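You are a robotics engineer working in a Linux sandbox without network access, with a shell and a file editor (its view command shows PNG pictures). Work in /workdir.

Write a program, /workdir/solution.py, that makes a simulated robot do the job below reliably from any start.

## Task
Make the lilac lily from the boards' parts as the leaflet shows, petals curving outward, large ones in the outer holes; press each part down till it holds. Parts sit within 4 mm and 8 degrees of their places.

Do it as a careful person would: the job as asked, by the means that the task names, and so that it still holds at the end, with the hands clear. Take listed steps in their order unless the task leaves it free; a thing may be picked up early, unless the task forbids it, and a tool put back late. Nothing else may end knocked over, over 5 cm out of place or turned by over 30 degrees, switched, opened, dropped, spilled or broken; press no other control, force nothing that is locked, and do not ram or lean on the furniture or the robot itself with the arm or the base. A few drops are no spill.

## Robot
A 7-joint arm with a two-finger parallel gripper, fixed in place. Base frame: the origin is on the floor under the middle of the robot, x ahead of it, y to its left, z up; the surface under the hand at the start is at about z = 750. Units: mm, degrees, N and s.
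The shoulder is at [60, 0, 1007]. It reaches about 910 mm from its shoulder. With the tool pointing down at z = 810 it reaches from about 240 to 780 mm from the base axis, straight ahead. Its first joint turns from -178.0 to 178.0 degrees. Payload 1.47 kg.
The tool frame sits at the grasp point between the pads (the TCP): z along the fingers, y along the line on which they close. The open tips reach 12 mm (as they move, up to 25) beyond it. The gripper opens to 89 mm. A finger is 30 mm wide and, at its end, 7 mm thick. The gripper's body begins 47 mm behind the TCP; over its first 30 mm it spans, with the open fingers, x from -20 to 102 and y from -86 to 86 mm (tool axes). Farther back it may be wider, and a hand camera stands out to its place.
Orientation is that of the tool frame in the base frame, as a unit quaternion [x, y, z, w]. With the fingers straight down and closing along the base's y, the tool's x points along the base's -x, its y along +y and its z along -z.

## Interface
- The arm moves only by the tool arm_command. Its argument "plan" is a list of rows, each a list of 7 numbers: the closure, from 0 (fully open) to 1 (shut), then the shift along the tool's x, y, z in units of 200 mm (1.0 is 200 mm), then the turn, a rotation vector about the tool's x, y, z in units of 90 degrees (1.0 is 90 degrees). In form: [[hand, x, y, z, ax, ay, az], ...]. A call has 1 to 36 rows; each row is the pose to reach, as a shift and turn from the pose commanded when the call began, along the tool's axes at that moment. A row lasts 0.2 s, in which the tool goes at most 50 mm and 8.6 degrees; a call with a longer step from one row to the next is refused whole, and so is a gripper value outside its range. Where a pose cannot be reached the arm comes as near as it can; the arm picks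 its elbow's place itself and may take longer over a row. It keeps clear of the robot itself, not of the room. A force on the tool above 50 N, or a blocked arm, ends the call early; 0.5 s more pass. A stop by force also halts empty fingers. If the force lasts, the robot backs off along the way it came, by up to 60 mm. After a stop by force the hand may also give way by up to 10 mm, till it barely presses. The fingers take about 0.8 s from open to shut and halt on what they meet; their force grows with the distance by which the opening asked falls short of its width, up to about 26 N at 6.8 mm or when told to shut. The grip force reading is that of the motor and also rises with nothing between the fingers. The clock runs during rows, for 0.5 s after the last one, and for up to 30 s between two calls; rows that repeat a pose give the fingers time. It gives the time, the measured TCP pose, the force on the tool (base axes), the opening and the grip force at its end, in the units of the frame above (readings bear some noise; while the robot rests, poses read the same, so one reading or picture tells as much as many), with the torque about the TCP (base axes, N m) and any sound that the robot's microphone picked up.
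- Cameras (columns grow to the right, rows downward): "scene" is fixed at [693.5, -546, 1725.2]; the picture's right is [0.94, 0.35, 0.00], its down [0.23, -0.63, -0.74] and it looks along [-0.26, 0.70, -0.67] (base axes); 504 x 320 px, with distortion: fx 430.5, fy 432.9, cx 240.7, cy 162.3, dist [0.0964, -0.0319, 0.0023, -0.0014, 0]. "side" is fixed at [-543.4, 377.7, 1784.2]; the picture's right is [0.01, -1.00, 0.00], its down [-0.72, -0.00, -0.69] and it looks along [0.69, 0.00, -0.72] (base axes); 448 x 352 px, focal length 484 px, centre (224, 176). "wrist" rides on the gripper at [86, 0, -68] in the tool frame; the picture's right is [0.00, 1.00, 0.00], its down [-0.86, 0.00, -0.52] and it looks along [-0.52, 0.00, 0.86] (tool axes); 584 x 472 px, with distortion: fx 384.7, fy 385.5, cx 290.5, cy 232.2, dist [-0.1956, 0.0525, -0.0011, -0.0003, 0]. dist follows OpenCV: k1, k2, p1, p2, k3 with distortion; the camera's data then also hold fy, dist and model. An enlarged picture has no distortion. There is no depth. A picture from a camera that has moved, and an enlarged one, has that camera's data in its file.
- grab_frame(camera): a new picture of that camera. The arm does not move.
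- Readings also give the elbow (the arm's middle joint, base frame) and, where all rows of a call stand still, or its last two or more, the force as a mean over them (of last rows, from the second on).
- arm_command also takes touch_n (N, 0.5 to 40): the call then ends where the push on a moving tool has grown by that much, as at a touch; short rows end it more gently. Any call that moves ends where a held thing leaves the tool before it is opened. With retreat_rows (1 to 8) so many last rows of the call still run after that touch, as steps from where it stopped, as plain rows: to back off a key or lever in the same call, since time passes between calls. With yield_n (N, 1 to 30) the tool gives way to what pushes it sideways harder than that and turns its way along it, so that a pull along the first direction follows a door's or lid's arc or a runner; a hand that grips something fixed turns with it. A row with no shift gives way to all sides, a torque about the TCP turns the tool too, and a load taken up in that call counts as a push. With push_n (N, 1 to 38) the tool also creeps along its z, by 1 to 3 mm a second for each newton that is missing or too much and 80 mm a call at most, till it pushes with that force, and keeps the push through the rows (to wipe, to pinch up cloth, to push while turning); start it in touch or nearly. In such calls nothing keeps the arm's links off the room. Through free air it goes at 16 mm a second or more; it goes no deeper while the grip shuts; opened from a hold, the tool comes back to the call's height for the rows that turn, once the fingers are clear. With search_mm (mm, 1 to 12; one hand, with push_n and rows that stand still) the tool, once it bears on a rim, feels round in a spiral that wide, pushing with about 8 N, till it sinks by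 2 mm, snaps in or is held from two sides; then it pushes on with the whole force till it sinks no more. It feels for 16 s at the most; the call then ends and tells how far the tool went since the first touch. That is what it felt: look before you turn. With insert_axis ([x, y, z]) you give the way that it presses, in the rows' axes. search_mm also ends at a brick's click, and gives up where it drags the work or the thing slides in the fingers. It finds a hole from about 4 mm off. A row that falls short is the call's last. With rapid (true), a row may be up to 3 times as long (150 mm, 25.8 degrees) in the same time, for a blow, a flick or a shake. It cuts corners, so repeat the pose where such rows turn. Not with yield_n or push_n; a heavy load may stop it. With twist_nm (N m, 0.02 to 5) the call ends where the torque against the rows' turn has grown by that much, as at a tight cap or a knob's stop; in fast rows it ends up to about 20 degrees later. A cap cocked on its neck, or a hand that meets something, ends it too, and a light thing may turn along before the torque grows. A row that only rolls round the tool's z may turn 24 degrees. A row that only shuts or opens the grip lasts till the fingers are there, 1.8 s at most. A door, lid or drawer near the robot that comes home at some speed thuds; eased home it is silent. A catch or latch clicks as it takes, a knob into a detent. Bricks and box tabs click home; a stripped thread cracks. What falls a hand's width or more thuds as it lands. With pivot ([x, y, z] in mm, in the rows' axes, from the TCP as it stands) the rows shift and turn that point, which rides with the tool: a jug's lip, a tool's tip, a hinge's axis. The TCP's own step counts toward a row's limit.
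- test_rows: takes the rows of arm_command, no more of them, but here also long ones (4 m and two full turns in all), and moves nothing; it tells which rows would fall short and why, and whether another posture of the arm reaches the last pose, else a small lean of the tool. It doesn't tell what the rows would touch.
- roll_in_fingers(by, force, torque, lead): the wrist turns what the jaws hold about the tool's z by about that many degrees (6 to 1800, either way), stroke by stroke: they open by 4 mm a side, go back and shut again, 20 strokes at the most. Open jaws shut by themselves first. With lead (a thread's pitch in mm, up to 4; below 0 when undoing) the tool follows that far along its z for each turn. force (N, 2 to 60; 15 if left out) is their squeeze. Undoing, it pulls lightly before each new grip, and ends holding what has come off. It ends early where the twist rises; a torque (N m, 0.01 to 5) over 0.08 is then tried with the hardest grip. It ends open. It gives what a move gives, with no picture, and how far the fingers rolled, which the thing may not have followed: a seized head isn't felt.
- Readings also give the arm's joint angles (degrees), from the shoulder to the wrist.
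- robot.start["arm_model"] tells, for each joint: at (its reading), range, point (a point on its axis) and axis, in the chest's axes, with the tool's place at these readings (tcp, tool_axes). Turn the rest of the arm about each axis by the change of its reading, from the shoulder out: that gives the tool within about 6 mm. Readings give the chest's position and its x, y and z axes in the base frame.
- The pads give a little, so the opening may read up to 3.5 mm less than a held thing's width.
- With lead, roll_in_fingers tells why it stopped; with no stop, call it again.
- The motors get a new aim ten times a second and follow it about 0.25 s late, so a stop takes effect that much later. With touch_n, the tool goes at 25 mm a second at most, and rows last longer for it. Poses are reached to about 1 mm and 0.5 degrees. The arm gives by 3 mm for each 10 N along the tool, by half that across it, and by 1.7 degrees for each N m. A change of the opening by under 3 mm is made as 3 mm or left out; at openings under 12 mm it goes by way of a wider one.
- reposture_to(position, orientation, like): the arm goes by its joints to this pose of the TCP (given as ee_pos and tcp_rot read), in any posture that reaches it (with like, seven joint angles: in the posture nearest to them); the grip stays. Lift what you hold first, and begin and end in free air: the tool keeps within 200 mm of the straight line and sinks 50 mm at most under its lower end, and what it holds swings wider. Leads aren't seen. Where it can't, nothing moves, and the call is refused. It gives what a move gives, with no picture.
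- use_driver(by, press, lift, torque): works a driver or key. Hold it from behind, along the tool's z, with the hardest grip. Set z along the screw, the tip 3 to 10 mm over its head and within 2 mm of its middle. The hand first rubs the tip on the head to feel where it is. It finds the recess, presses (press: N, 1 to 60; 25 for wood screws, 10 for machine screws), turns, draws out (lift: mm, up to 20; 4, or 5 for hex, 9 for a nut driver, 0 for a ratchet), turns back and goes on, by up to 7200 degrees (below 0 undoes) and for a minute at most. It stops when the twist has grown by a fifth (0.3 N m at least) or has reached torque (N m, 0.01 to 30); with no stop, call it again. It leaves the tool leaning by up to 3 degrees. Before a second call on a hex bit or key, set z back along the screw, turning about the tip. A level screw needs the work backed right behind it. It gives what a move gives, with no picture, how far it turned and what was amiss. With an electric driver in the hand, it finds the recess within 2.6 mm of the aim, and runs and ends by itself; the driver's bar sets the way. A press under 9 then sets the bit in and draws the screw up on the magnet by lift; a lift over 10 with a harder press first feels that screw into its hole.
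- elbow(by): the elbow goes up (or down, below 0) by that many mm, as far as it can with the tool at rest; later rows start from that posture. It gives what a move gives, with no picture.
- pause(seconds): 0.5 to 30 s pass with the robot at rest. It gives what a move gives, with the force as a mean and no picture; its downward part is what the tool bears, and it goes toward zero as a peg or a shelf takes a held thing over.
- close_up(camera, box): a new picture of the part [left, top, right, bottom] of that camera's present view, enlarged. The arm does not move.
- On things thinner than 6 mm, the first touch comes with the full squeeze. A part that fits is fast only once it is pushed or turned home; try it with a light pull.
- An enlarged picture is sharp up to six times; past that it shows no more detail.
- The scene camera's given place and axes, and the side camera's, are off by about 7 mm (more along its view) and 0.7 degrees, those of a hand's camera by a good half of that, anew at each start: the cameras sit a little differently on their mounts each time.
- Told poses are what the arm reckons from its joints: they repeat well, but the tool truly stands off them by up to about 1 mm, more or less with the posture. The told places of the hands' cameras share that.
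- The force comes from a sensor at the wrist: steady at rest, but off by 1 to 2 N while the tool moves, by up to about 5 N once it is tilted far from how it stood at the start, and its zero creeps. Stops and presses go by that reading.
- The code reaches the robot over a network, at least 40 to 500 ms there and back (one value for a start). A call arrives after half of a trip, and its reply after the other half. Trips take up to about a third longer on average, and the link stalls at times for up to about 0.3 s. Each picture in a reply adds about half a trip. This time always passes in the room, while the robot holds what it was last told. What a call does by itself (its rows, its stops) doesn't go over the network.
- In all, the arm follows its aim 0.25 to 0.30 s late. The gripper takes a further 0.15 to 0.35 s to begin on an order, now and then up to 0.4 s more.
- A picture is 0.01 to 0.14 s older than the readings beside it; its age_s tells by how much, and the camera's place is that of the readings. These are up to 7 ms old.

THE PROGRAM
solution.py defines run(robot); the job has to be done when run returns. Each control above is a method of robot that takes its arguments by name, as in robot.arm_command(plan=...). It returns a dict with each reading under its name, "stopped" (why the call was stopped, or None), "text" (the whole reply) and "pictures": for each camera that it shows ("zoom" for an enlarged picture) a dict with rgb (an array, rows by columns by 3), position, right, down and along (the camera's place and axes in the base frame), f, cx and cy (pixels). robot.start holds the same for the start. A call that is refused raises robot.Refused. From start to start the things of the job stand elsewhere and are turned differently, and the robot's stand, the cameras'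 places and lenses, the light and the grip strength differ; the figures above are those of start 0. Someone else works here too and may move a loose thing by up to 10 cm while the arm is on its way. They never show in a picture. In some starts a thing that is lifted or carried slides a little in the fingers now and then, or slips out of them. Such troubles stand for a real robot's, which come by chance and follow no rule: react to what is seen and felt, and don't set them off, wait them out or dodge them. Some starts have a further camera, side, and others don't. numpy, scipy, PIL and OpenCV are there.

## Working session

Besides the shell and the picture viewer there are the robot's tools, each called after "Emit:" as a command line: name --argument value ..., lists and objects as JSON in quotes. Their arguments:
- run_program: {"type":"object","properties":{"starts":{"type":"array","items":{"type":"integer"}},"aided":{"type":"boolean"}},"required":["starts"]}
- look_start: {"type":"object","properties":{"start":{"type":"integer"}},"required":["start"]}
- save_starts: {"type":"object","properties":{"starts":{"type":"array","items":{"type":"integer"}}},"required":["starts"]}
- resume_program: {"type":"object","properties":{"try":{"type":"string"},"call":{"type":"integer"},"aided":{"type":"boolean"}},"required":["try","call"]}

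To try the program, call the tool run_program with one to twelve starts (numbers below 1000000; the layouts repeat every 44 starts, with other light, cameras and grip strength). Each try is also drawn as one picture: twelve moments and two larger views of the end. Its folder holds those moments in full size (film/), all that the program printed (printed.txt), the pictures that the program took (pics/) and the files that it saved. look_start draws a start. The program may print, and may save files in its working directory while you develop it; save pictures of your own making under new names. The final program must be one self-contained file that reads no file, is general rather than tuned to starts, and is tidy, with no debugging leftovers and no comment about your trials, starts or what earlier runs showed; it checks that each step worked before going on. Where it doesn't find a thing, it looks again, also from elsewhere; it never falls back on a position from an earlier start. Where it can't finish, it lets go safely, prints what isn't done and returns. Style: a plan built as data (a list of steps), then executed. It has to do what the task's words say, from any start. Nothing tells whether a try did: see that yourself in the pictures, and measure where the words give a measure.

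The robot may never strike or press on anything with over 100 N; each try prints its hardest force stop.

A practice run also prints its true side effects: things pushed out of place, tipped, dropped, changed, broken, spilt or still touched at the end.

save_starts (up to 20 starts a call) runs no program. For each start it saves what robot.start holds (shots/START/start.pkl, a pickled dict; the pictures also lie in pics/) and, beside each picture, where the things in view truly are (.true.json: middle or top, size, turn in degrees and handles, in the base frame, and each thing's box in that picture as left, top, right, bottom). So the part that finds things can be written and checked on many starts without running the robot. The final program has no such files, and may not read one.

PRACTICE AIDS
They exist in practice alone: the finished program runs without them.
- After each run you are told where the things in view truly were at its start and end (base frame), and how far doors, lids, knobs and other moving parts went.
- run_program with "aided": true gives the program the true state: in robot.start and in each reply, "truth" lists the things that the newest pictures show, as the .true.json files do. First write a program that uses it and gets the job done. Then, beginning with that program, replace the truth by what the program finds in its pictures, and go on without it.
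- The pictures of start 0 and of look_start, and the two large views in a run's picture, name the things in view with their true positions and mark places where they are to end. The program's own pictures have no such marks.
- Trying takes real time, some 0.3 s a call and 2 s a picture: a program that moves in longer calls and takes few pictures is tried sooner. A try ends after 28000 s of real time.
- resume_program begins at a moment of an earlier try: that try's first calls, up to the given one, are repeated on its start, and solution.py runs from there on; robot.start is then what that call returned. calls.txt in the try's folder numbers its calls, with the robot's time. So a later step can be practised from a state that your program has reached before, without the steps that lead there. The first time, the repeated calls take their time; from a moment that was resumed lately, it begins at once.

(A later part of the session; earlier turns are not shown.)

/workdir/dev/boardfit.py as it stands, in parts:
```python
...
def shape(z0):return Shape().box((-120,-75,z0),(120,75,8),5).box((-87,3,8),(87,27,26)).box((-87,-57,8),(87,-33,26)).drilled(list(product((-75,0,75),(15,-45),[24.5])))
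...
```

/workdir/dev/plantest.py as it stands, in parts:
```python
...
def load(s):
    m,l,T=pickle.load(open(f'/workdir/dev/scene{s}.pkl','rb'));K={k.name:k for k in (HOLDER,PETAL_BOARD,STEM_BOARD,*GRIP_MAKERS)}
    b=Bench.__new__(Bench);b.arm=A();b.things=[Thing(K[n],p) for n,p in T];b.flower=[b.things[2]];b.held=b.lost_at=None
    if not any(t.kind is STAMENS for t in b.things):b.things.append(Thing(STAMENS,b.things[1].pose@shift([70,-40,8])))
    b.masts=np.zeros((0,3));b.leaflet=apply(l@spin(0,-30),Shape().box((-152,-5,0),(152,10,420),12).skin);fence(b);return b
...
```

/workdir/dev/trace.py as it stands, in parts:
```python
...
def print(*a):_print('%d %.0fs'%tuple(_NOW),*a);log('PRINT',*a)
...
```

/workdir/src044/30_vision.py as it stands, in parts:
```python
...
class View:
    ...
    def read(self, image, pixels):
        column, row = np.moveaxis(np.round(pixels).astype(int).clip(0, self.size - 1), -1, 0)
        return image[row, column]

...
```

View /workdir/view/m.png

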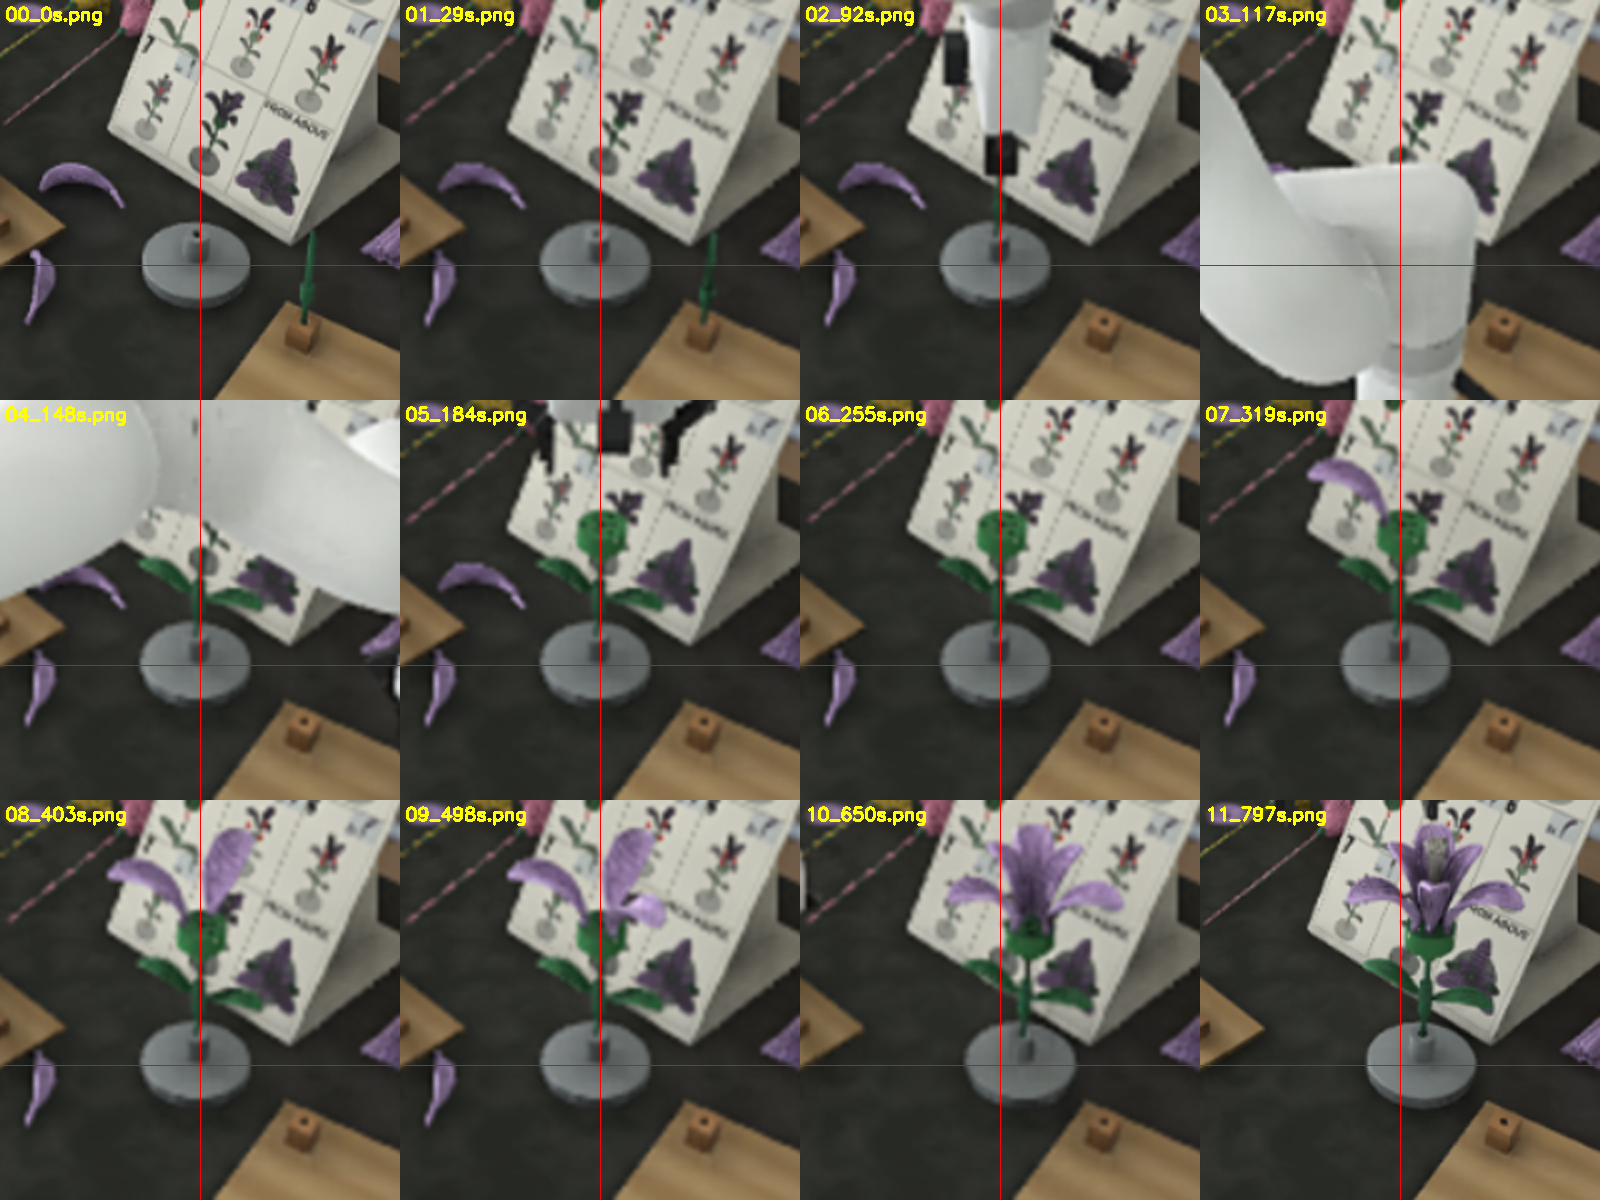

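```bash
cd /workdir; awk '$2>=480 && $2<=655' runs/046_start795446/calls.txt | grep -v close_up | cut -c1-150; ls runs/046_start795446/pics | grep png | tr '\n' ' ' | cut -c1-4000
```

```text
347 481.6 s arm_command
348 482.6 s arm_command
349 483.6 s arm_command
350 484.5 s arm_command
351 485.5 s arm_command
352 487.1 s arm_command
353 488.6 s arm_command
354 490.4 s arm_command
358 496.4 s reposture_to
359 498.4 s reposture_to
363 501.0 s arm_command
364 502.2 s arm_command
365 504.8 s arm_command
366 506.1 s arm_command
367 507.5 s arm_command
368 508.9 s arm_command
369 510.6 s arm_command
375 515.0 s reposture_to
376 517.9 s reposture_to
377 519.4 s reposture_to
381 523.2 s arm_command
385 525.4 s arm_command
386 528.2 s arm_command
390 531.3 s arm_command
391 533.3 s arm_command
392 534.3 s arm_command
393 535.2 s arm_command
394 536.2 s arm_command
395 537.8 s arm_command
396 539.1 s arm_command
397 540.7 s arm_command
401 546.2 s reposture_to
402 547.5 s reposture_to
403 548.8 s reposture_to
407 551.6 s arm_command
408 552.8 s arm_command
409 555.4 s arm_command
410 556.9 s arm_command
411 558.3 s arm_command
412 559.6 s arm_command
413 561.4 s arm_command
419 565.7 s reposture_to
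420 572.7 s reposture_to
424 575.6 s arm_command
425 578.4 s arm_command
429 580.7 s arm_command
430 582.0 s arm_command
431 583.8 s arm_command
432 585.6 s arm_command
436 589.2 s reposture_to
437 592.5 s reposture_to
438 593.8 s reposture_to
442 596.6 s arm_command
443 597.8 s arm_command
444 600.4 s arm_command
445 601.9 s arm_command
446 603.3 s arm_command
447 604.7 s arm_command
448 606.4 s arm_command
454 615.8 s reposture_to
455 616.9 s reposture_to
459 620.9 s arm_command
463 623.1 s arm_command
464 625.8 s arm_command
468 628.8 s arm_command
469 630.8 s arm_command
470 631.8 s arm_command
471 632.7 s arm_command
472 633.7 s arm_command
473 635.5 s arm_command
474 637.1 s arm_command
475 638.9 s arm_command
479 643.1 s reposture_to
480 646.8 s reposture_to
484 649.6 s arm_command
485 650.8 s arm_command
486 653.4 s arm_command
487 654.9 s arm_command
000_scene.png 000_side.png 000_wrist.png 002_zoom.png 005_zoom.png 007_zoom.png 010_zoom.png 012_zoom.png 015_zoom.png 016_zoom.png 017_zoom.png 018_zoom.png 019_zoom.png 021_zoom.png 024_zoom.png 026_zoom.png 027_zoom.png 028_zoom.png 029_zoom.png 030_zoom.png 033_zoom.png 034_zoom.png 035_zoom.png 045_zoom.png 046_zoom.png 047_zoom.png 048_zoom.png 049_zoom.png 051_zoom.png 052_zoom.png 053_zoom.png 057_zoom.png 058_zoom.png 059_zoom.png 073_zoom.png 074_zoom.png 075_zoom.png 085_zoom.png 086_zoom.png 087_zoom.png 088_zoom.png 089_zoom.png 093_zoom.png 094_zoom.png 095_zoom.png 098_zoom.png 100_zoom.png 101_zoom.png 107_zoom.png 108_zoom.png 109_zoom.png 111_zoom.png 112_zoom.png 113_zoom.png 123_zoom.png 124_zoom.png 125_zoom.png 126_zoom.png 127_zoom.png 129_zoom.png 130_zoom.png 131_zoom.png 136_zoom.png 137_zoom.png 138_zoom.png 151_zoom.png 153_zoom.png 155_zoom.png 156_zoom.png 157_zoom.png 160_zoom.png 161_zoom.png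 162_zoom.png 171_zoom.png 172_zoom.png 173_zoom.png 174_zoom.png 175_zoom.png 181_zoom.png 182_zoom.png 183_zoom.png 187_zoom.png 188_zoom.png 189_zoom.png 195_zoom.png 196_zoom.png 197_zoom.png 200_zoom.png 201_zoom.png 202_zoom.png 211_zoom.png 212_zoom.png 213_zoom.png 214_zoom.png 215_zoom.png 219_zoom.png 220_zoom.png 221_zoom.png 224_zoom.png 225_zoom.png 226_zoom.png 236_zoom.png 237_zoom.png 238_zoom.png 243_zoom.png 244_zoom.png 245_zoom.png 254_zoom.png 255_zoom.png 256_zoom.png 257_zoom.png 258_zoom.png 260_zoom.png 261_zoom.png 262_zoom.png 265_zoom.png 266_zoom.png 267_zoom.png 273_zoom.png 274_zoom.png 275_zoom.png 278_zoom.png 279_zoom.png 280_zoom.png 289_zoom.png 290_zoom.png 291_zoom.png 292_zoom.png 293_zoom.png 296_zoom.png 297_zoom.png 298_zoom.png 302_zoom.png 304_zoom.png 305_zoom.png 314_zoom.png 315_zoom.png 316_zoom.png 320_zoom.png 321_zoom.png 322_zoom.png 330_zoom.png 331_zoom.png 332_zoom.png 333_zoom.png 334_zoom.png 339_zoom.png 340_zoom.png 341_zoom.png 344_zoom.png 345_zoom.png 346_zoom.png 351_zoom.png 352_zoom.png 353_zoom.png 357_zoom.png 358_zoom.png 359_zoom.png 367_zoom.png 368_zoom.png 369_zoom.png 370_zoom.png 371_zoom.png 375_zoom.png 376_zoom.png 378_zoom.png 381_zoom.png 382_zoom.png 383_zoom.png 393_zoom.png 394_zoom.png 395_zoom.png 399_zoom.png 400_zoom.png 401_zoom.png 409_zoom.png 410_zoom.png 411_zoom.png 412_zoom.png 413_zoom.png 417_zoom.png 418_zoom.png 419_zoom.png 421_zoom.png 422_zoom.png 423_zoom.png 427_zoom.png 428_zoom.png 429_zoom.png 438_zoom.png 439_zoom.png 440_zoom.png 444_zoom.png 445_zoom.png 446_zoom.png 455_zoom.png 456_zoom.png 457_zoom.png 458_zoom.png 459_zoom.png 462_zoom.png 463_zoom.png 464_zoom.png 467_zoom.png 468_zoom.png 469_zoom.png 475_zoom.png 476_zoom.png 477_zoom.png 481_zoom.png 482_zoom.png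 483_zoom.png 491_zoom.png 492_zoom.png 493_zoom.png 494_zoom.png 495_zoom.png 499_zoom.png 500_zoom.png 501_zoom.png 503_zoom.png 504_zoom.png 505_zoom.png 508_zoom.png 509_zoom.png 510_zoom.png 519_zoom.png 520_zoom.png 521_zoom.png 524_zoom.png 525_zoom.png 526_zoom.png 535_zoom.png 536_zoom.png 537_zoom.png 538_zoom.png 539_zoom.png 542_zoom.png 543_zoom.png 544_zoom.png 547_zoom.png 548_zoom.png 549_zoom.png 554_zoom.png 555_zoom.png 556_zoom.png 560_zoom.png 561_zoom.png 562_zoom.png 570_zoom.png 571_zoom.png 572_zoom.png 573_zoom.png 574_zoom.png 577_zoom.png 578_zoom.png 579_zoom.png 581_zoom.png 582_zoom.png 583_zoom.png 586_zoom.png 587_zoom.png 588_zoom.png 598_zoom.png 599_zoom.png 600_zoom.png 603_zoom.png 604_zoom.png 605_zoom.png 613_zoom.png 614_zoom.png 615_zoom.png 616_zoom.png 617_zoom.png 620_zoom.png 621_zoom.png 622_zoom.png 625_zoom.png 626_zoom.png 627_zoom.png 630_zoom.png 631_zoom.png 632_zoom.png 642_zoom.png 644_zoom.png 646_zoom.png 647_zoom.png 648_zoom.png 
```

```bash
cd /workdir; cat > tools/zp.py <<'E'
import cv2,glob,numpy as np,sys,json
run=sys.argv[1]; a,b=int(sys.argv[2]),int(sys.argv[3]); cols=int(sys.argv[4]); W=int(sys.argv[5])
calls=[l.split() for l in open(f'runs/{run}/calls.txt')]
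cu=[(int(c[0]),c[1]) for c in calls if c[3]=='close_up']
fs=sorted(glob.glob(f'runs/{run}/pics/*_zoom.png'))
assert len(cu)==len(fs),(len(cu),len(fs))
t=[]
H=int(W*0.8)
for (n,tm),f in zip(cu,fs):
    if a<=n<=b:
        im=cv2.imread(f); s=min(W/im.shape[1],H/im.shape[0])
        im=cv2.resize(im,None,fx=s,fy=s,interpolation=cv2.INTER_AREA)
        c=np.zeros((H,W,3),np.uint8); c[:im.shape[0],:im.shape[1]]=im[:H,:W]
        cv2.putText(c,f'{n} {tm}',(3,14),0,0.5,(0,255,255),1); t.append(c)
while len(t)%cols: t.append(np.zeros((H,W,3),np.uint8))
cv2.imwrite('view/m.png',np.vstack([np.hstack(t[i:i+cols]) for i in range(0,len(t),cols)]))
E
python tools/zp.py 046_start795446 355 480 9 200
```

```text
(no output)
```

View /workdir/view/m.png

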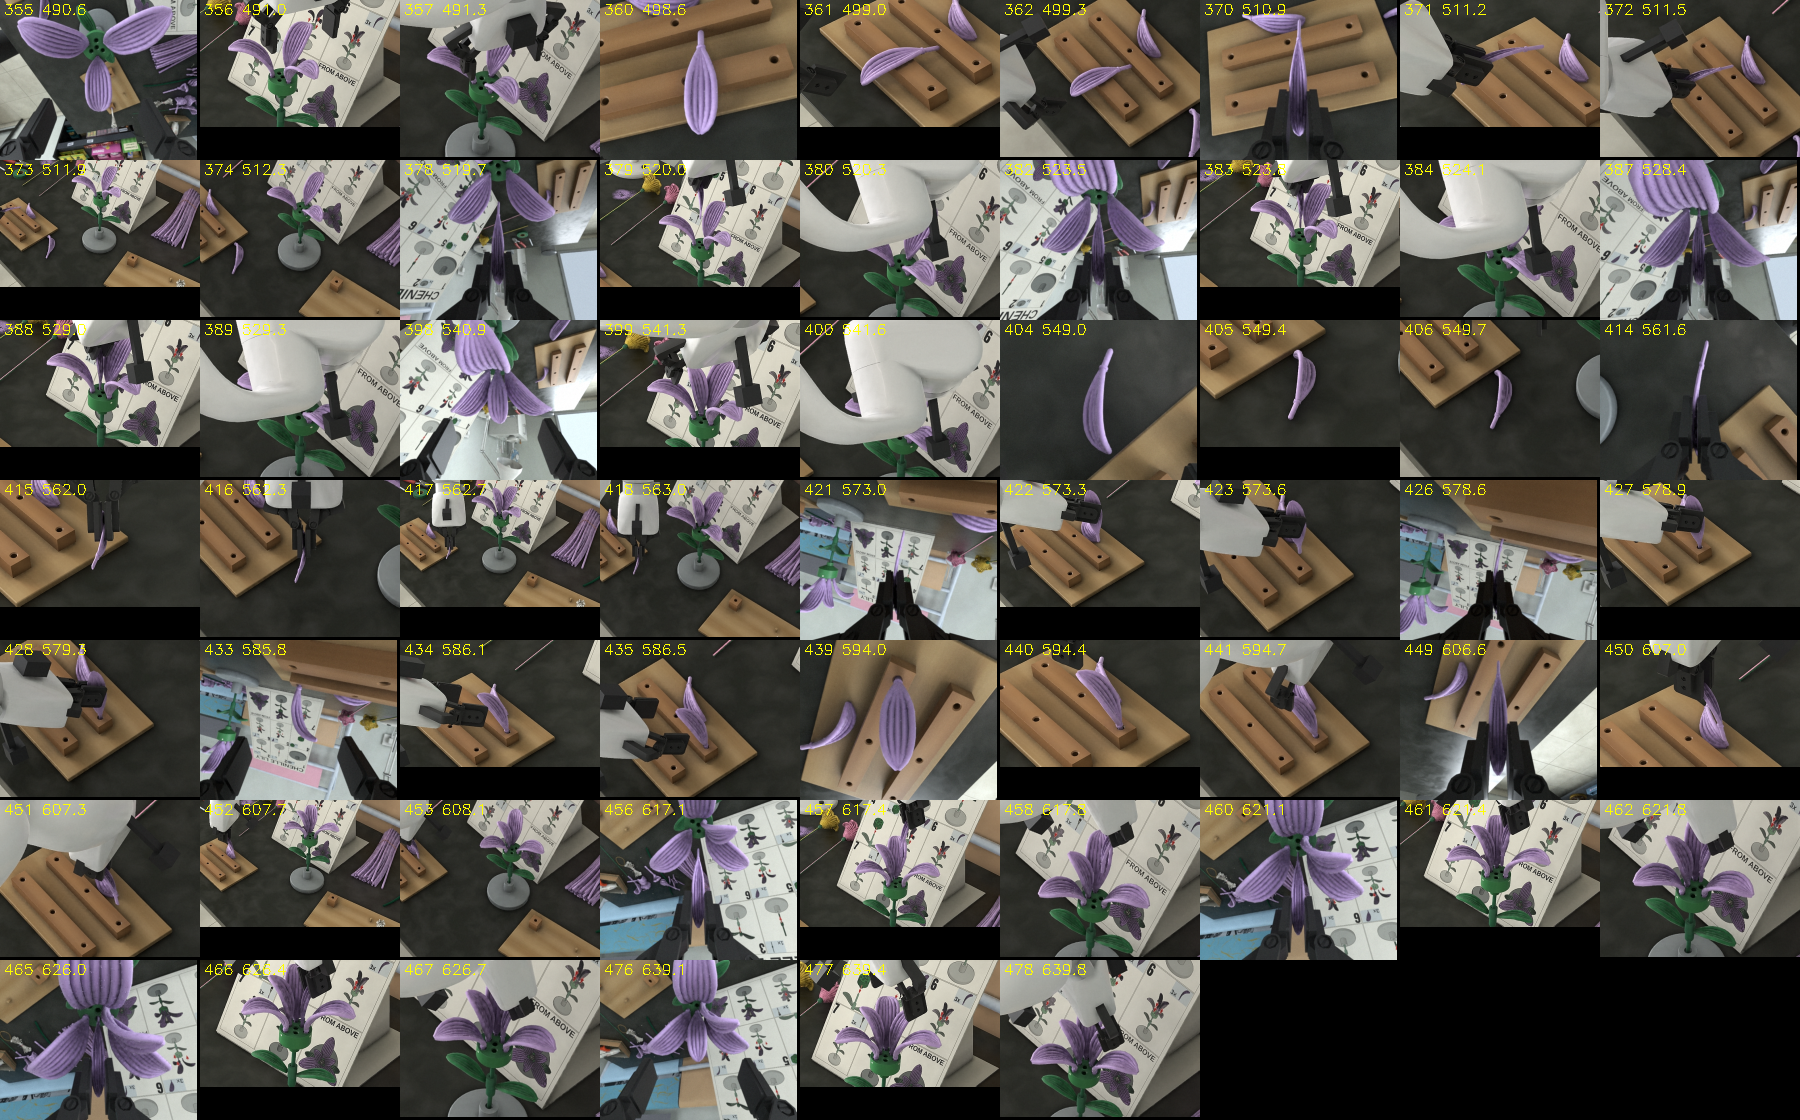

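```bash
cd /workdir; ls shots/14 shots/14/pics; python - <<'E'
import json,glob,cv2,numpy as np
t=json.load(open(glob.glob('shots/14/pics/*scene.true.json')[0]))
print([x for x in (t if isinstance(t,list) else t.get('things',t)) if 'holder' in json.dumps(x)])
run='046_start795446'
calls=[l.split() for l in open(f'runs/{run}/calls.txt')]
cu=[int(c[0]) for c in calls if c[3]=='close_up']
fs=dict(zip(cu,sorted(glob.glob(f'runs/{run}/pics/*_zoom.png'))))
for n in (414,421,426,433,439,449): print(n,fs[n],open(fs[n][:-4]+'.json').read())
E
```

```text
shots/14:
pics
start.pkl

shots/14/pics:
000_scene.json
000_scene.png
000_scene.true.json
000_side.json
000_side.png
000_side.true.json
000_wrist.json
000_wrist.png
000_wrist.true.json
[{'name': 'iron stem holder', 'centre': [484.0, 394.0, 775.0], 'size': [110.0, 110.0, 50.0], 'yaw': -148.0, 'tilt': 0, 'foot_top_z': [750.0, 800.0], 'box': [238, 139, 273, 167]}]
414 runs/046_start795446/pics/455_zoom.png {"position": [333.4, 355.4, 946.7], "right": [-0.9953, -0.097, 0.0022], "down": [-0.0966, 0.9901, -0.1019], "along": [0.0077, -0.1017, -0.9948], "f": 442.2, "cx": 282.9, "cy": 174.7, "age_s": 0.039}
421 runs/046_start795446/pics/462_zoom.png {"position": [178.0, 364.1, 835.9], "right": [-0.5509, 0.7986, -0.2425], "down": [-0.1534, 0.1887, 0.97], "along": [0.8204, 0.5715, 0.0185], "f": 321.4, "cx": 282.8, "cy": 232.1, "age_s": 0.043}
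426 runs/046_start795446/pics/467_zoom.png {"position": [181.2, 357.8, 794.2], "right": [-0.5904, 0.7721, -0.2349], "down": [-0.1553, 0.177, 0.9719], "along": [0.792, 0.6104, 0.0154], "f": 321.4, "cx": 282.8, "cy": 232.1, "age_s": 0.028}
433 runs/046_start795446/pics/475_zoom.png {"position": [142.3, 336.5, 813.5], "right": [-0.5906, 0.7744, -0.2269], "down": [-0.1543, 0.1677, 0.9737], "along": [0.7921, 0.61, 0.0205], "f": 337.6, "cx": 282.1, "cy": 223.8, "age_s": 0.04}
439 runs/046_start795446/pics/481_zoom.png {"position": [346.8, 392.6, 969.8], "right": [-0.3511, -0.9349, -0.051], "down": [-0.7302, 0.2393, 0.64], "along": [-0.5861, 0.2619, -0.7668], "f": 693.1, "cx": 292.8, "cy": 332.7, "age_s": 0.038}
449 runs/046_start795446/pics/491_zoom.png {"position": [338.0, 400.8, 960.2], "right": [-0.3527, -0.9348, -0.0429], "down": [-0.7261, 0.2444, 0.6426], "along": [-0.5902, 0.2578, -0.7649], "f": 504.8, "cx": 292.5, "cy": 187.9, "age_s": 0.027}
```

```bash
cd /workdir; cat src/40_arm.py
```

```text
# ---------------------------------------------------------------- free space

AMPLE = 30      # more room than this is not looked for


class Setback(Exception):
    """Something did not go as planned, and can be tried again."""


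class Stuck(Exception):
    """There is no way to go on."""


def hand_height(tool, opening):
    low, high, margin = hand_boxes(opening)
    up = tool[2, :3] * [1, -np.sign(tool[2, 1]), 1]
    return (tool[2, 3] + np.minimum(low * up, high * up).sum(1) - TABLE - 2 * margin).min()


class Space:
    """Tells how much room the hand, the arm and a carried part have among given points."""

    def __init__(self, points):
        self.points, self.columns = points, points.T.copy()
        self.tree = cKDTree(points)

    def hand_gap(self, tool, opening, sweep=0, closing=False):
        """With sweep, also on the way in along the tool's z; with closing, also between the pads."""
        low, high, margin = hand_boxes(opening)
        low[:, 2] -= sweep
        if closing:
            low[0, 1] = -high[0, 1]
        x, y, z = tool[:3, :3].T @ self.columns - (tool[:3, 3] @ tool[:3, :3])[:, None]
        y = abs(y)
        near = (z < 25 + AMPLE) & (y < 95 + AMPLE) & (abs(x) < np.where(z < -14, 120, 15) + AMPLE)
        gaps = [np.maximum(low[:, k, None] - v[near], v[near] - high[:, k, None])
                for k, v in enumerate((x, y, z))]
        return (np.maximum(np.maximum(*gaps[:2]), gaps[2]) - margin[:, None]).min(initial=AMPLE)

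    def hand_room(self, tool, opening, sweep=0, closing=False):
        height = hand_height(tool, opening)
        return height if height < 0 else min(height, self.hand_gap(tool, opening, sweep, closing))

    def way_out(self, tool, opening):
        """How far the hand has to draw back to be clear."""
        return next((back for back in range(20, 110, 10) if self.hand_gap(
            tool @ shift(-back * Z), opening, closing=True) > 13), 110)

    def arm_room(self, q):
        tool, elbow, wrist = forward(q)
        centres = np.stack([tool[..., :3, 3] - back * tool[..., :3, 2] for back in (180, 245)]
                           + [wrist + t * (elbow - wrist) for t in np.linspace(0, 1, 6)], -2)
        reach = self.tree.query(centres, distance_upper_bound=120)[0]
        radii = np.r_[52, 55, 70, 60, 70, 80, 90, 90]
        return (np.minimum(reach, centres[..., 2] - TABLE - 15) - radii).min(-1)

    def part_gap(self, points):
        return self.tree.query(points, distance_upper_bound=40)[0].min(initial=40)

    def part_room(self, points):
        return min(self.part_gap(points), points[:, 2].min() - TABLE)

    def posture(self, tool, near, then=()):
        """Good joint angles for a pose, from which straight moves reach the poses that follow."""
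        options = postures(tool)
        if len(options):
            options = options[self.arm_room(options) > 12]
        cost = awkwardness(options) + 0.1 * abs(options - near).sum(1)
        for q in options[cost.argsort()[:9:4]]:
            end = q
            for goal in then:
                end = track(end, goal)
                if end is None or self.arm_room(end) < 5 or abs(end - q).max() > 50:
                    break
            else:
                return q
        return None

    def rooms(self, q, opening, load):
        """The room that arm, hand and load have, in one of the postures q after another."""
        for tool, room in zip(forward(q)[0], self.arm_room(q)):
            yield min(room, self.hand_room(tool, opening, closing=True),
                      AMPLE if load is None else self.part_room(apply(tool, load)))

    def narrowing(self, start, end, opening, load):
        """By how much the way between two postures is tighter than it should be so far from its ends."""
        span = abs(end - start).max()
        gone = np.linspace(0, span, int(span / 2.5) + 2)
        rooms = list(takewhile(lambda room: room > 1,
                               self.rooms(np.linspace(start, end, len(gone)), opening, load)))
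        if len(rooms) < len(gone) or min(rooms) < min(rooms[0], rooms[-1], 17) - 2:
            return np.inf
        return (np.minimum(rooms[0] + gone, rooms[-1] + gone[::-1]).clip(0, AMPLE) - rooms).max()

    def route(self, start, end, opening, load=None, hazard=None):
        """Postures to go through, by the shortest way that has room and is safe for a load."""
        anchors = np.unique(np.round([start, end, tucked(start), tucked(end)], 1), axis=0)
        stops = np.vstack([*map(detours, anchors)])
        stops = stops[clears_post(stops)]
        stops = np.vstack([start, end, stops[[room > 12 for room in self.rooms(stops, opening, load)]]])
        legs = abs(stops[:, None] - stops).max(-1)
        if load is not None:
            legs *= 1 + hazard(stops[:, None], stops, load.mean(0)) / 30
        queue, reached = [(0, 0, [0], True)], set()
        while queue:
            outlook, cost, way, checked = heappop(queue)
            if way[-1] in reached:
                continue
            if not checked:
                narrowing = self.narrowing(*stops[way[-2:]], opening, load)
                if narrowing < 16:
                    heappush(queue, (outlook + 5 * narrowing, cost + 5 * narrowing, way, True))
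            elif way[-1] == 1:
                return list(stops[way[1:]])
            else:
                reached.add(way[-1])
                for stop, leg in enumerate(legs[way[-1]] + 25):
                    rest = abs(stops[stop] - end).max() + 25 * (stop != 1)
                    heappush(queue, (cost + leg + rest, cost + leg, way + [stop], False))
        return None


def detours(q):
    """Postures with the tool drawn back, aside, up or in from where it is, or the whole arm raised."""
    tool = forward(q)[0]
    inward = -unit(tool[:3, 3] * [1, 1, 0])
    offsets = [-80 * tool[:3, 2], *(spin(2, range(60, 360, 60))[:, :3, :3] @ inward * 80)]
    offsets += [max(0, TABLE + height - tool[2, 3]) * Z + way * inward
                for height, way in product((0, 170, 260, 370), (0, 70, 160, -70))]
    found = [track(q, shift(offset) @ tool) for offset in np.unique(np.round(offsets), axis=0)]
    raised = (q - np.outer((7, 18), np.eye(7)[1])).clip(JOINT_LOW)
    return [tucked(q), *raised] + [other for other in found if other is not None and other is not q]


def tucked(q):
    return np.array([heading(forward(q)[0][:3, 3] - SHOULDER), 0, 0, 90, 0, 90, q[6]])


# ---------------------------------------------------------------- the arm

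class Arm:
    """The robot's controls, in poses of the base frame."""

    def __init__(self, robot):
        self.robot = robot
        self.snaps, self.snapped = 0, False
        self.read(robot.start, np.eye(4))
        self.asked = self.opening

    def read(self, reply, aim):
        self.reply = reply
        self.tool = frame(Rotation.from_quat(reply["tcp_rot"]).as_matrix(), reply["ee_pos"])
        arrived = length((aim - self.tool)[:3, 3]) < 2.5 and turn_between(aim, self.tool) < 1.5
        self.aim = aim if arrived and not reply.get("stopped") else self.tool
        self.joints = np.array(reply["joint angles"], float)
        self.force = np.array(reply["ft_force"], float)
        self.opening, self.squeeze = reply["gripper_width"], reply["gripper_force"]
        for sound in re.findall("snap|pop", str(reply.get("heard"))):
            self.snapped = sound == "snap"
            self.snaps += 1 if self.snapped else -1

    def rows(self, motions, **options):
        closure = float(np.clip(1 - self.asked / OPEN, 0, 1))
        plan = [[closure, *(motion / [200, 200, 200, 90, 90, 90]).tolist()] for motion in motions]
        self.read(self.robot.arm_command(plan=plan, **options), self.aim @ twist(motions[-1]))
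        return not self.reply["stopped"]

    def fingers(self, opening):
        if opening != self.asked:
            self.asked = opening
            self.rows(np.zeros((1, 6)))

    def move(self, goal, step=30, **options):
        """Goes straight to a pose, by so many mm a row; tells whether nothing stopped it."""
        motion = untwist(inverse(self.aim) @ goal)
        count = int(min(36, max(length(motion[:3]) / step, length(motion[3:]) / 7.5) + 1))
        return self.rows(np.outer(np.arange(1, count + 1) / count, motion), **options)

    def move_by(self, offset, step=30, **options):
        return self.move(shift(offset) @ self.aim, step, **options)

    def press(self, force, unloaded, **options):
        """Presses down, then eases off; `unloaded` is the upward force that is read in free air."""
        self.rows(np.zeros((6, 6)), push_n=float(np.clip(force + unloaded, 1, 38)),
                  insert_axis=(-self.tool[2, :3]).tolist(), **options)
        for _ in range(4):
            if self.force[2] - unloaded > 4:
                self.move_by((self.force[2] - unloaded) / 3.2 * Z)
        self.aim = self.tool

    def swing(self, q, splits=2):
        """Goes by the joints, in halves where the whole way is too curved or is refused."""
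        if abs(q - self.joints).max() < 0.5:
            return True
        tools = forward(np.linspace(self.joints, q, 15))[0]
        path, goal = tools[:, :3, 3], tools[-1]
        sag = min(path[0, 2], path[-1, 2]) - path[:, 2].min()
        bow = length(path - np.linspace(path[0], path[-1], 15)).max()
        if sag < 35 and bow < 150:
            try:
                self.read(self.robot.reposture_to(
                    position=goal[:3, 3].tolist(), like=q.tolist(),
                    orientation=Rotation.from_matrix(goal[:3, :3]).as_quat().tolist()), goal)
                return not self.reply["stopped"]
            except self.robot.Refused:
                pass
        if not splits:
            end = track(self.joints, goal)
            return end is not None and abs(end - q).max() < 20 and self.move(goal, 45)
        return self.swing((self.joints + q) / 2, splits - 1) and self.swing(q, splits - 1)


class Camera:
    """Takes views with one of the robot's cameras."""

    def __init__(self, arm, name):
        self.arm, self.name, self.lens = arm, name, arm.robot.start["pictures"][name]
        self.fixed = name != "wrist"
        self.gains, self.mount = colour_gains(self.lens["rgb"]), np.eye(4)
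        self.doubt = np.array((8, 8, 15, 1, 1, 1) if self.fixed else (4, 4, 6, 0.5, 0.5, 0.5))

    @property
    def told(self):
        return camera_pose(self.lens) if self.fixed else self.arm.tool @ CAMERA

    def box_around(self, points):
        lens, size = self.lens, np.array(self.lens["rgb"].shape[1::-1])
        seen = apply(inverse(self.told @ self.mount), points)
        rays = (seen[:, :2] / np.maximum(seen[:, 2:], 1)).clip(-1, 1)
        bulge = np.polyval([*lens.get("dist", [0, 0])[1::-1], 1], length(rays) ** 2)
        pixels = (rays * bulge[:, None] * lens["f"] + [lens["cx"], lens["cy"]]).clip(0, size)
        half = (np.ptp(pixels, axis=0) / 2 + (8 if self.fixed else 45)).clip(size / 12, size / 2)
        middle = ((pixels.min(0) + pixels.max(0)) / 2).clip(half, size - half)
        return np.r_[middle - half, middle + half].astype(int).tolist()

    def view(self, points, screens=np.zeros((0, 4))):
        """A view enlarged to the points; `screens` are balls that may stand in the way."""
        arm = self.arm
        reply = arm.robot.close_up(camera=self.name, box=self.box_around(points))
        view = View(reply["pictures"]["zoom"], self, points.mean(0))
        view.mark_hand(arm.tool, hand_corners(arm.opening)[:, :None if self.fixed else 4])
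        if self.fixed:
            view.mark_balls(np.vstack([arm_balls(arm.joints), screens]))
        return view
```

```bash
cd /workdir; cat src/50_bench.py
```

```text
# ---------------------------------------------------------------- what is on the table

def board_pattern(x, y):
    return 2 * ((abs(x) < 120) & (abs(y) < 75)) - 1 * ((abs(x) < 140) & (abs(y) < 95))


def holder_pattern(x, y):
    return 2 * (np.hypot(x, y) < 55) - 1 * (np.hypot(x, y) < 75)


def leaflet_pattern(x, y):
    return (y < 90) * (2 * ((abs(x) < 140 + 0.15 * y) & (y > 0)) - 1 * ((abs(x) < 175) & (y > -30)))


def within(centre, radius):
    return lambda points: length((points - centre)[..., :2]) < radius


def surroundings(point, radius):
    """Points that mark out a flat space around a point."""
    return np.vstack([point + spin(2, range(0, 360, 30))[:, :3, :3] @ [radius, 0, z] for z in (-20, 60)])


def viewpoints(point, distance, tool, views):
    """Tool poses that look at a point; those that are handy and unlike earlier views cost least."""
    bearing, elevation, roll = np.array(list(product(
        range(0, 360, 30), (82, 70, 58, 46, 34), range(0, 360, 30)))).T
    cameras = (shift(point) @ spin(2, bearing) @ spin(1, 270 - elevation) @ spin(2, roll)
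               @ shift(-distance * Z))
    tools = cameras @ inverse(CAMERA)
    cost = between(tools[:, :3, 2], -Z) + 0.15 * turn_between(tools, tool)
    for view in views:
        cost += 4 * np.maximum(0, 48 - between(cameras[:, :3, 2], point - view.pose[:3, 3]))
    return zip(cost, tools)


def cheapest(options, judge, patience):
    """Judges (cost, ...) options, cheap ones first, until so many have passed; returns the best."""
    passed = []
    for option in sorted(options, key=lambda option: option[0]):
        if len(passed) == patience or any(best.cost < option[0] + 3 for best in passed):
            break
        passed += filter(None, [judge(*option)])
    return min(passed, key=lambda best: best.cost, default=None)


Stance = namedtuple("Stance", "cost posture")

# In the frame of the row of boards (x to the right, y to the back): the room that is left to the craft
# supplies and the desk lamp around the work place, and the spots inside it where a part may be laid.
KEEP_OUT = np.vstack([Shape().box((-700, 215, 0), (800, 500, 45), 20).skin,
                      Shape().box((520, -130, 0), (800, 215, 45), 20).skin,
                      Shape().turned([(160, 290), (160, 480)], 48).skin[::7] + [-550, 270, 0]])
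RESTING_SPOTS = np.array([(x, y, 0) for x, y in product(range(-480, 331, 30), range(-30, 141, 17))
                          if x > -290 or y < 60])
BLOOM = Shape().turned([(70, 90), (85, 270)], 32).skin[::3]     # the finished flower over its holder
NARROW = 25     # the opening of empty fingers where there is little room


class Bench:
    """Keeps track of the things on the table, and takes the hand safely among them."""

    def __init__(self, robot, kinds):
        self.arm = Arm(robot)
        self.kinds = kinds
        self.wrist = Camera(self.arm, "wrist")
        self.fixed = [Camera(self.arm, name) for name in robot.start["pictures"] if name != "wrist"]
        self.cameras = [self.wrist, *self.fixed]
        self.things, self.flower, self.redone, self.scenes = [], [], [], []
        self.held = self.lost_at = self.row = None
        self.leaflet = self.keep_out = np.zeros((0, 3))
        tops = [camera.lens["position"] for camera in self.fixed]
        self.masts = np.vstack([np.linspace([*top[:2], TABLE], top, 60) for top in tops])

    def the(self, kind):
        return next(thing for thing in self.flower + self.things if thing.kind is kind)

    def loose_parts(self):
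        return [thing for thing in self.things
                if thing.kind.freedom is LOOSE and thing not in self.flower]

    def pressed_parts(self):
        return [part for part in self.flower if part.kind not in (HOLDER, LEAVES)]

    def petals(self):
        return [part for part in self.flower if part.kind.colour is lilac]

    def space(self, without=(), in_bloom=False):
        return Space(np.vstack([self.masts, self.leaflet, self.keep_out]
                               + [apply(thing.pose, BLOOM) for thing in self.flower[:in_bloom]]
                               + [thing.skin for thing in self.things if thing not in without]))

    def brink(self, points):
        """How far into the strip along the table's near edge a part may land that falls from the points."""
        local = apply(inverse(self.row), points)
        return (0.3 * local[..., 2] - local[..., 1] - 40).clip(0)

    def hazard(self, start, end, middle):
        """The same on average for a held part's middle, on the way between two postures."""
        tools = forward(np.linspace(start, end, 9))[0]
        return self.brink(tools[..., :3, :3] @ middle + tools[..., :3, 3]).mean(0)

    def travel(self, q):
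        """Goes to a posture; tells whether there was a way."""
        arm = self.arm
        load = apply(inverse(self.held.tool), self.held.skin[::5]) if self.held else None
        space = self.space()
        if not self.held and arm.asked > NARROW + 10 and (
                space.hand_room(forward(q)[0], arm.opening) < 15
                or not space.route(arm.joints, q, arm.opening)):
            arm.fingers(NARROW)

        def room(tool):
            posture = track(arm.joints, tool)
            return -np.inf if posture is None else next(space.rooms([posture], arm.opening, load))

        for _ in range(3):
            way = space.route(arm.joints, q, arm.opening, load, self.hazard)
            if way or room(arm.tool) > 15:
                break
            arm.move(max((shift(40 * unit(step)) @ arm.aim for step in (
                -arm.aim[:3, 2], Z, Z + X, Z - X, Z + Y, Z - Y)), key=room), 5, touch_n=5)
        if way and not all(arm.swing(posture) for posture in way):
            raise Setback("the arm was stopped on its way")
        return bool(way)

    def reaches(self, q):
        """Tries to go to a posture; tells whether the arm is there."""
        try:
            return q is not None and self.travel(q)
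        except Setback:
            return False

    def open_wide(self):
        """Takes empty fingers out of the camera's view as far as there is room."""
        arm, space = self.arm, self.space()
        for opening in (OPEN, 65, 45):
            if not self.held and arm.asked < opening - 5 and space.hand_room(arm.tool, opening) > 6:
                arm.fingers(opening)

    def views(self, points, cameras=None):
        """Views of the points as the arm stands, by all cameras unless some are named."""
        screens = np.c_[self.leaflet, np.full(len(self.leaflet), 12)]
        views = [camera.view(points, screens) for camera in cameras or self.cameras]
        if self.held:
            self.held.follow(self.arm.tool)
            for view in views:
                view.hidden |= cv2.dilate(view.silhouette(self.held), None,
                                          iterations=int(2 * view.scale) + 1)
        return views

    def look_at(self, point, distance, views=()):
        """The given views and, if the arm can take it, one more from another side."""
        arm, space = self.arm, self.space()

        def judge(cost, tool):
            if tool[2, 3] > TABLE + 150 and space.hand_room(tool, OPEN, closing=True) > 15:
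                q = space.posture(tool, arm.joints)
                if q is not None and awkwardness(q) < 30:
                    return Stance(cost + 0.2 * abs(q - arm.joints).max(), q)

        stance = cheapest(viewpoints(point, distance, arm.tool, views), judge, 12)
        if stance and self.reaches(stance.posture):
            self.open_wide()
            return [*views, *self.views(surroundings(point, distance), [self.wrist])]
        return list(views)

    def overview(self, bearings):
        views = []
        for bearing in sorted(bearings, reverse=bool(heading(self.arm.tool[:3, 3]) > 15)):
            camera = spin(2, bearing) @ shift([450, 0, TABLE + 480]) @ spin(1, 170) @ spin(2, -90)
            if self.reaches(self.space().posture(camera @ inverse(CAMERA), self.arm.joints)):
                views += self.views(surroundings(apply(camera, 480 * Z), 600), [self.wrist])
        return views

    def take_stock(self):
        """Finds the boards, the holder and the leaflet, then the parts around the boards."""
        for bearings in ((-22, 12, 46), (-45, -15, 15, 45, 75), (-60, -30, 0, 30, 60, 90)):
            views = self.overview(bearings)
            if self.find_furniture(views):
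                break
        else:
            raise Setback("the boards, the holder and the leaflet were not all found")
        boards = sorted(self.things[:2], key=lambda b: length(b.middle - self.arm.tool[:3, 3]))
        surveys = []
        for board, other in (boards, boards[::-1]):
            surveys.append(self.survey(board.middle, 400))
            views += surveys[-1] + self.views(np.vstack([other.skin, self.the(HOLDER).skin]), self.fixed)
        for board, survey in zip(boards, surveys):
            self.find_again(board, survey[:-len(self.fixed)])
        calibrate([self.wrist], [(self.things, [v for v in views if v.mount is self.wrist.mount])], 10)
        for camera in self.fixed:
            aim_roughly(camera.mount, boards, views)
        calibrate(self.cameras, [(self.things, views)], 10)
        for board, survey in zip(boards, surveys):
            for colour in (lilac,) if board.kind is PETAL_BOARD else (green, white):
                self.find_parts(colour, survey, board.middle, 270)
        self.align_cameras(self.things, views)

    def align_cameras(self, things, views):
        """Corrects the cameras' mounts by these views of the things, and by the earlier scenes."""
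        calibrate(self.cameras, [*self.scenes, (things, views)], 3)
        self.scenes.append(([Thing(thing.kind, thing.pose) for thing in things], views))

    def find_furniture(self, views):
        """The petal board is to the left, the stem board to the right, the leaflet behind them."""
        in_reach, yaws = within(0, 850), range(0, 180, 4)
        score, first = find_patch(views, wood, 8, board_pattern, yaws, in_reach)
        if score < 0.3:
            return False
        score, second = find_patch(views, wood, 8, board_pattern, yaws, lambda points: (
            within(first[:3, 3], 650)(points) & ~within(first[:3, 3], 280)(points)
            & in_reach(points) & ~within(0, 300)(points)))
        if score < 0.3:
            return False
        right, left = sorted([first, second], key=lambda pose: heading(pose[:3, 3]))
        row = shift((left + right)[:3, 3] / 2) @ spin(2, heading((right - left)[:3, 3]))
        score, holder = find_patch(views, pale, 16, holder_pattern, [0], within(row[:3, 3], 230))
        other_score, leaflet = find_patch(
            views, pale, 0, leaflet_pattern, heading(row[:3, 0]) + np.arange(-24, 25, 3),
            within(apply(row, 200 * Y), 220))
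        if min(score, other_score) < 0.4:
            return False
        left, right = (pose @ spin(2, 180 * (pose[:3, 0] @ row[:3, 0] < 0)) for pose in (left, right))
        self.flower = [Thing(HOLDER, holder)]
        self.things = [Thing(PETAL_BOARD, left), Thing(STEM_BOARD, right), *self.flower]
        self.leaflet = apply(leaflet @ spin(0, -30), Shape().box((-152, -5, 0), (152, 10, 420), 12).skin)
        self.row, self.keep_out = row, apply(row, KEEP_OUT)
        return True

    def survey(self, point, distance):
        """Three views from the wrist, then one from each fixed camera."""
        views = []
        for _ in range(3):
            views = self.look_at(point, distance, views)
        return views + self.views(surroundings(point, 0.6 * distance), self.fixed)

    def group(self, thing):
        """A thing and all that is fast to it."""
        fast = self.flower[:1] + self.pressed_parts()
        return fast if thing in fast else [thing]

    def confirm(self, base, views):
        """Refines the place of a board or of the flower; searches for it unless it is clearly there."""
        freedom = UNTURNED if base in self.flower else SETTLED
        if Fit(self.group(base), views, self.things, freedom).solve(4) < 0.55:
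            self.glance_at(base)

    def find_again(self, base, views):
        """Searches for a board, or for the flower, around where it was. A flower that is hardly
        off its place keeps its turn, which was measured from close by."""
        moved = self.flower if base in self.flower else [base]
        base, before = moved[0], Fit(moved, views, self.things, SETTLED)
        before.equations(1)
        if before.match > 0.6:
            return
        height, pattern = (16, holder_pattern) if base.kind is HOLDER else (8, board_pattern)
        yaws = heading(base.pose[:3, 0]) + np.arange(-44, 45, 4)
        score, found = find_patch(views, base.kind.colour, height, pattern, yaws,
                                  within(base.middle, 130))
        turns = range(-60, 61, 20) if len(moved) > 2 else [0]
        changes = [np.eye(4)] + [(shift((found - base.pose)[:3, 3]) @ about(base.middle, spin(2, yaw))
                                  if base.kind is HOLDER else found @ inverse(base.pose))
                                 for yaw in turns if score > 0.3]
        trials = [[Thing(thing.kind, change @ thing.pose) for thing in moved] for change in changes]
        others = [thing for thing in self.things if thing not in moved]
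        best = max((Fit(trial, views, others + trial) for trial in trials), key=lambda fit: fit.solve(10))
        if best.match > base.kind.likely and best.matched > 1.2 * before.matched + 20:
            seen = best.things[0]
            offset, turn = seen.middle - base.middle, turn_between(seen.pose, base.pose)
            unturned = base.kind is HOLDER and length(offset) < 3 and turn < 8
            for thing, copy in zip(moved, best.things):
                thing.pose = shift(offset) @ thing.pose if unturned else copy.pose

    def glance_at(self, base, cameras=None):
        """Looks, as the arm stands, whether a board or the flower has been moved."""
        group = self.group(base)
        points = np.vstack([surroundings(group[0].middle, 160), *(thing.skin for thing in group)])
        self.find_again(base, self.views(points, cameras))

    def forget(self, part):
        self.things.remove(part)
        self.flower = [thing for thing in self.flower if thing is not part]
        self.lost_at = part.middle

    def find_parts(self, colour, views, centre, radius):
        """Checks the known parts of a colour near a spot, and looks there for the missing ones."""
        stand = self.the(STEM_BOARD)
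        upright = {kind: stand.pose @ shift([*hole[:2], 8])
                   for kind, hole in zip((STEM, STAMENS), stand.kind.shape.holes)}
        for part in self.loose_parts():
            if part.kind.colour is colour and within(centre, radius)(part.middle):
                shown = coloured_share(views, colour, part.skin)[1] > 1
                poses = [part.pose, upright[part.kind]] if part.kind in upright else [part.pose]
                if shown.mean() > 0.7 and best_fit(part, poses, views, self.things) < part.kind.likely:
                    self.forget(part)
        for kind, pose in upright.items():
            part = Thing(kind, pose)
            if kind in self.missing(colour) and Fit([part], views, self.things).solve() > kind.likely:
                self.things.append(part)
        if self.missing(colour):
            self.things += discover(self.missing(colour), views, centre, radius, self.things)

    def missing(self, colour):
        kinds = [kind for kind in self.kinds if kind.colour is colour]
        for thing in self.things:
            if thing.kind in kinds:
                kinds.remove(thing.kind)
        return kinds

    def look_again(self, colour, spot, distance=260):
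        views = self.survey(spot, distance)
        if len(views) > 1:
            for base in self.things[:3]:
                if within(spot, 130)(base.skin).mean() > 0.3:
                    self.find_again(base, views)
            self.find_parts(colour, views, spot, 0.6 * distance)

    def locate(self, kind):
        """The loose parts of a kind. If none is known, searches ever farther afield."""
        home, other = self.the(PETAL_BOARD), self.the(STEM_BOARD)
        if kind.colour is not lilac:
            home, other = other, home
        spots = [] if self.lost_at is None else [self.lost_at]
        spots += [home.middle, self.the(HOLDER).middle,
                  *apply(home.pose, list(product((-150, 150), (110, -110), [0]))), other.middle]
        for spot in spots:
            if not any(part.kind is kind for part in self.loose_parts()):
                self.look_again(kind.colour, np.r_[spot[:2], TABLE + 20], 330)
        return [part for part in self.loose_parts() if part.kind is kind]

    def add_fast(self, part, pose):
        """Takes a part that has snapped in into the flower, and has a look at it there."""
        part.pose = pose
        self.flower.append(part)
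        if part.kind is CALYX:
            views = self.survey(part.middle, 190)
            best_fit(part, [pose], views, self.things)
            self.align_cameras(self.flower, views)
        elif part in self.petals() and self.misfit(part, self.views(surroundings(part.middle, 75))) > 1:
            self.review()

    def misfit(self, part, views):
        """How far a part is seen to be from its place; over 1 is clearly too far."""
        others = [thing for thing in self.things if thing is not part]
        free, near = (Fit([Thing(part.kind, part.pose)], views, others, way) for way in (LOOSE, NUDGED))
        seen, = (free if free.solve() > near.solve(3) + 0.05 else near).things
        return max(turn_between(seen.pose, part.pose) / 10, length(seen.middle - part.middle) / 7,
                   2.5 - 5 * free.match)

    def needs_review(self):
        """Whether a petal has been heard to pop out."""
        return self.arm.snaps < len(self.pressed_parts()) and bool(self.petals())

    def review(self):
        """Looks at the petals from several sides. Those out of place count as loose again; after a
        pop, so does the one that fits worst, among those that have been done anew least often."""
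        centre = self.the(CALYX).middle + 30 * Z
        views = self.survey(centre, 260)
        self.find_again(self.the(HOLDER), views)
        misfits = {petal: self.misfit(petal, views) - self.redone.count(petal) for petal in self.petals()}
        for petal in sorted(misfits, key=misfits.get, reverse=True):
            if misfits[petal] > 1 or self.needs_review():
                self.flower.remove(petal)
                self.redone.append(petal)
        self.find_parts(lilac, views, centre, 120)
```

```bash
cd /workdir; python - <<'E'
import json,glob,cv2,numpy as np
run='046_start795446'
calls=[l.split() for l in open(f'runs/{run}/calls.txt')]
cu=[int(c[0]) for c in calls if c[3]=='close_up']
fs=dict(zip(cu,sorted(glob.glob(f'runs/{run}/pics/*_zoom.png'))))
t=[]
for n in (417,421,426,433,452,453):
    c=json.load(open(fs[n][:-4]+'.json')); im=cv2.imread(fs[n])
    for xy,col in (((484,394),(0,0,255)),((510,395),(0,255,255))):
        P=np.array([[*xy,750],[*xy,934.]])-c['position']
        u=np.c_[P@c['right'],P@c['down']]/(P@c['along'])[:,None]*c['f']+[c['cx'],c['cy']]
        cv2.line(im,tuple(u[0].astype(int)),tuple(u[1].astype(int)),col,1)
    k=np.zeros((480,600,3),np.uint8); k[:im.shape[0],:im.shape[1]]=im[:480,:600]
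    cv2.putText(k,str(n),(3,14),0,0.5,(0,255,255),1); t.append(k)
cv2.imwrite('view/m.png',np.vstack([np.hstack(t[:3]),np.hstack(t[3:])]))
E
```

```text
(no output)
```

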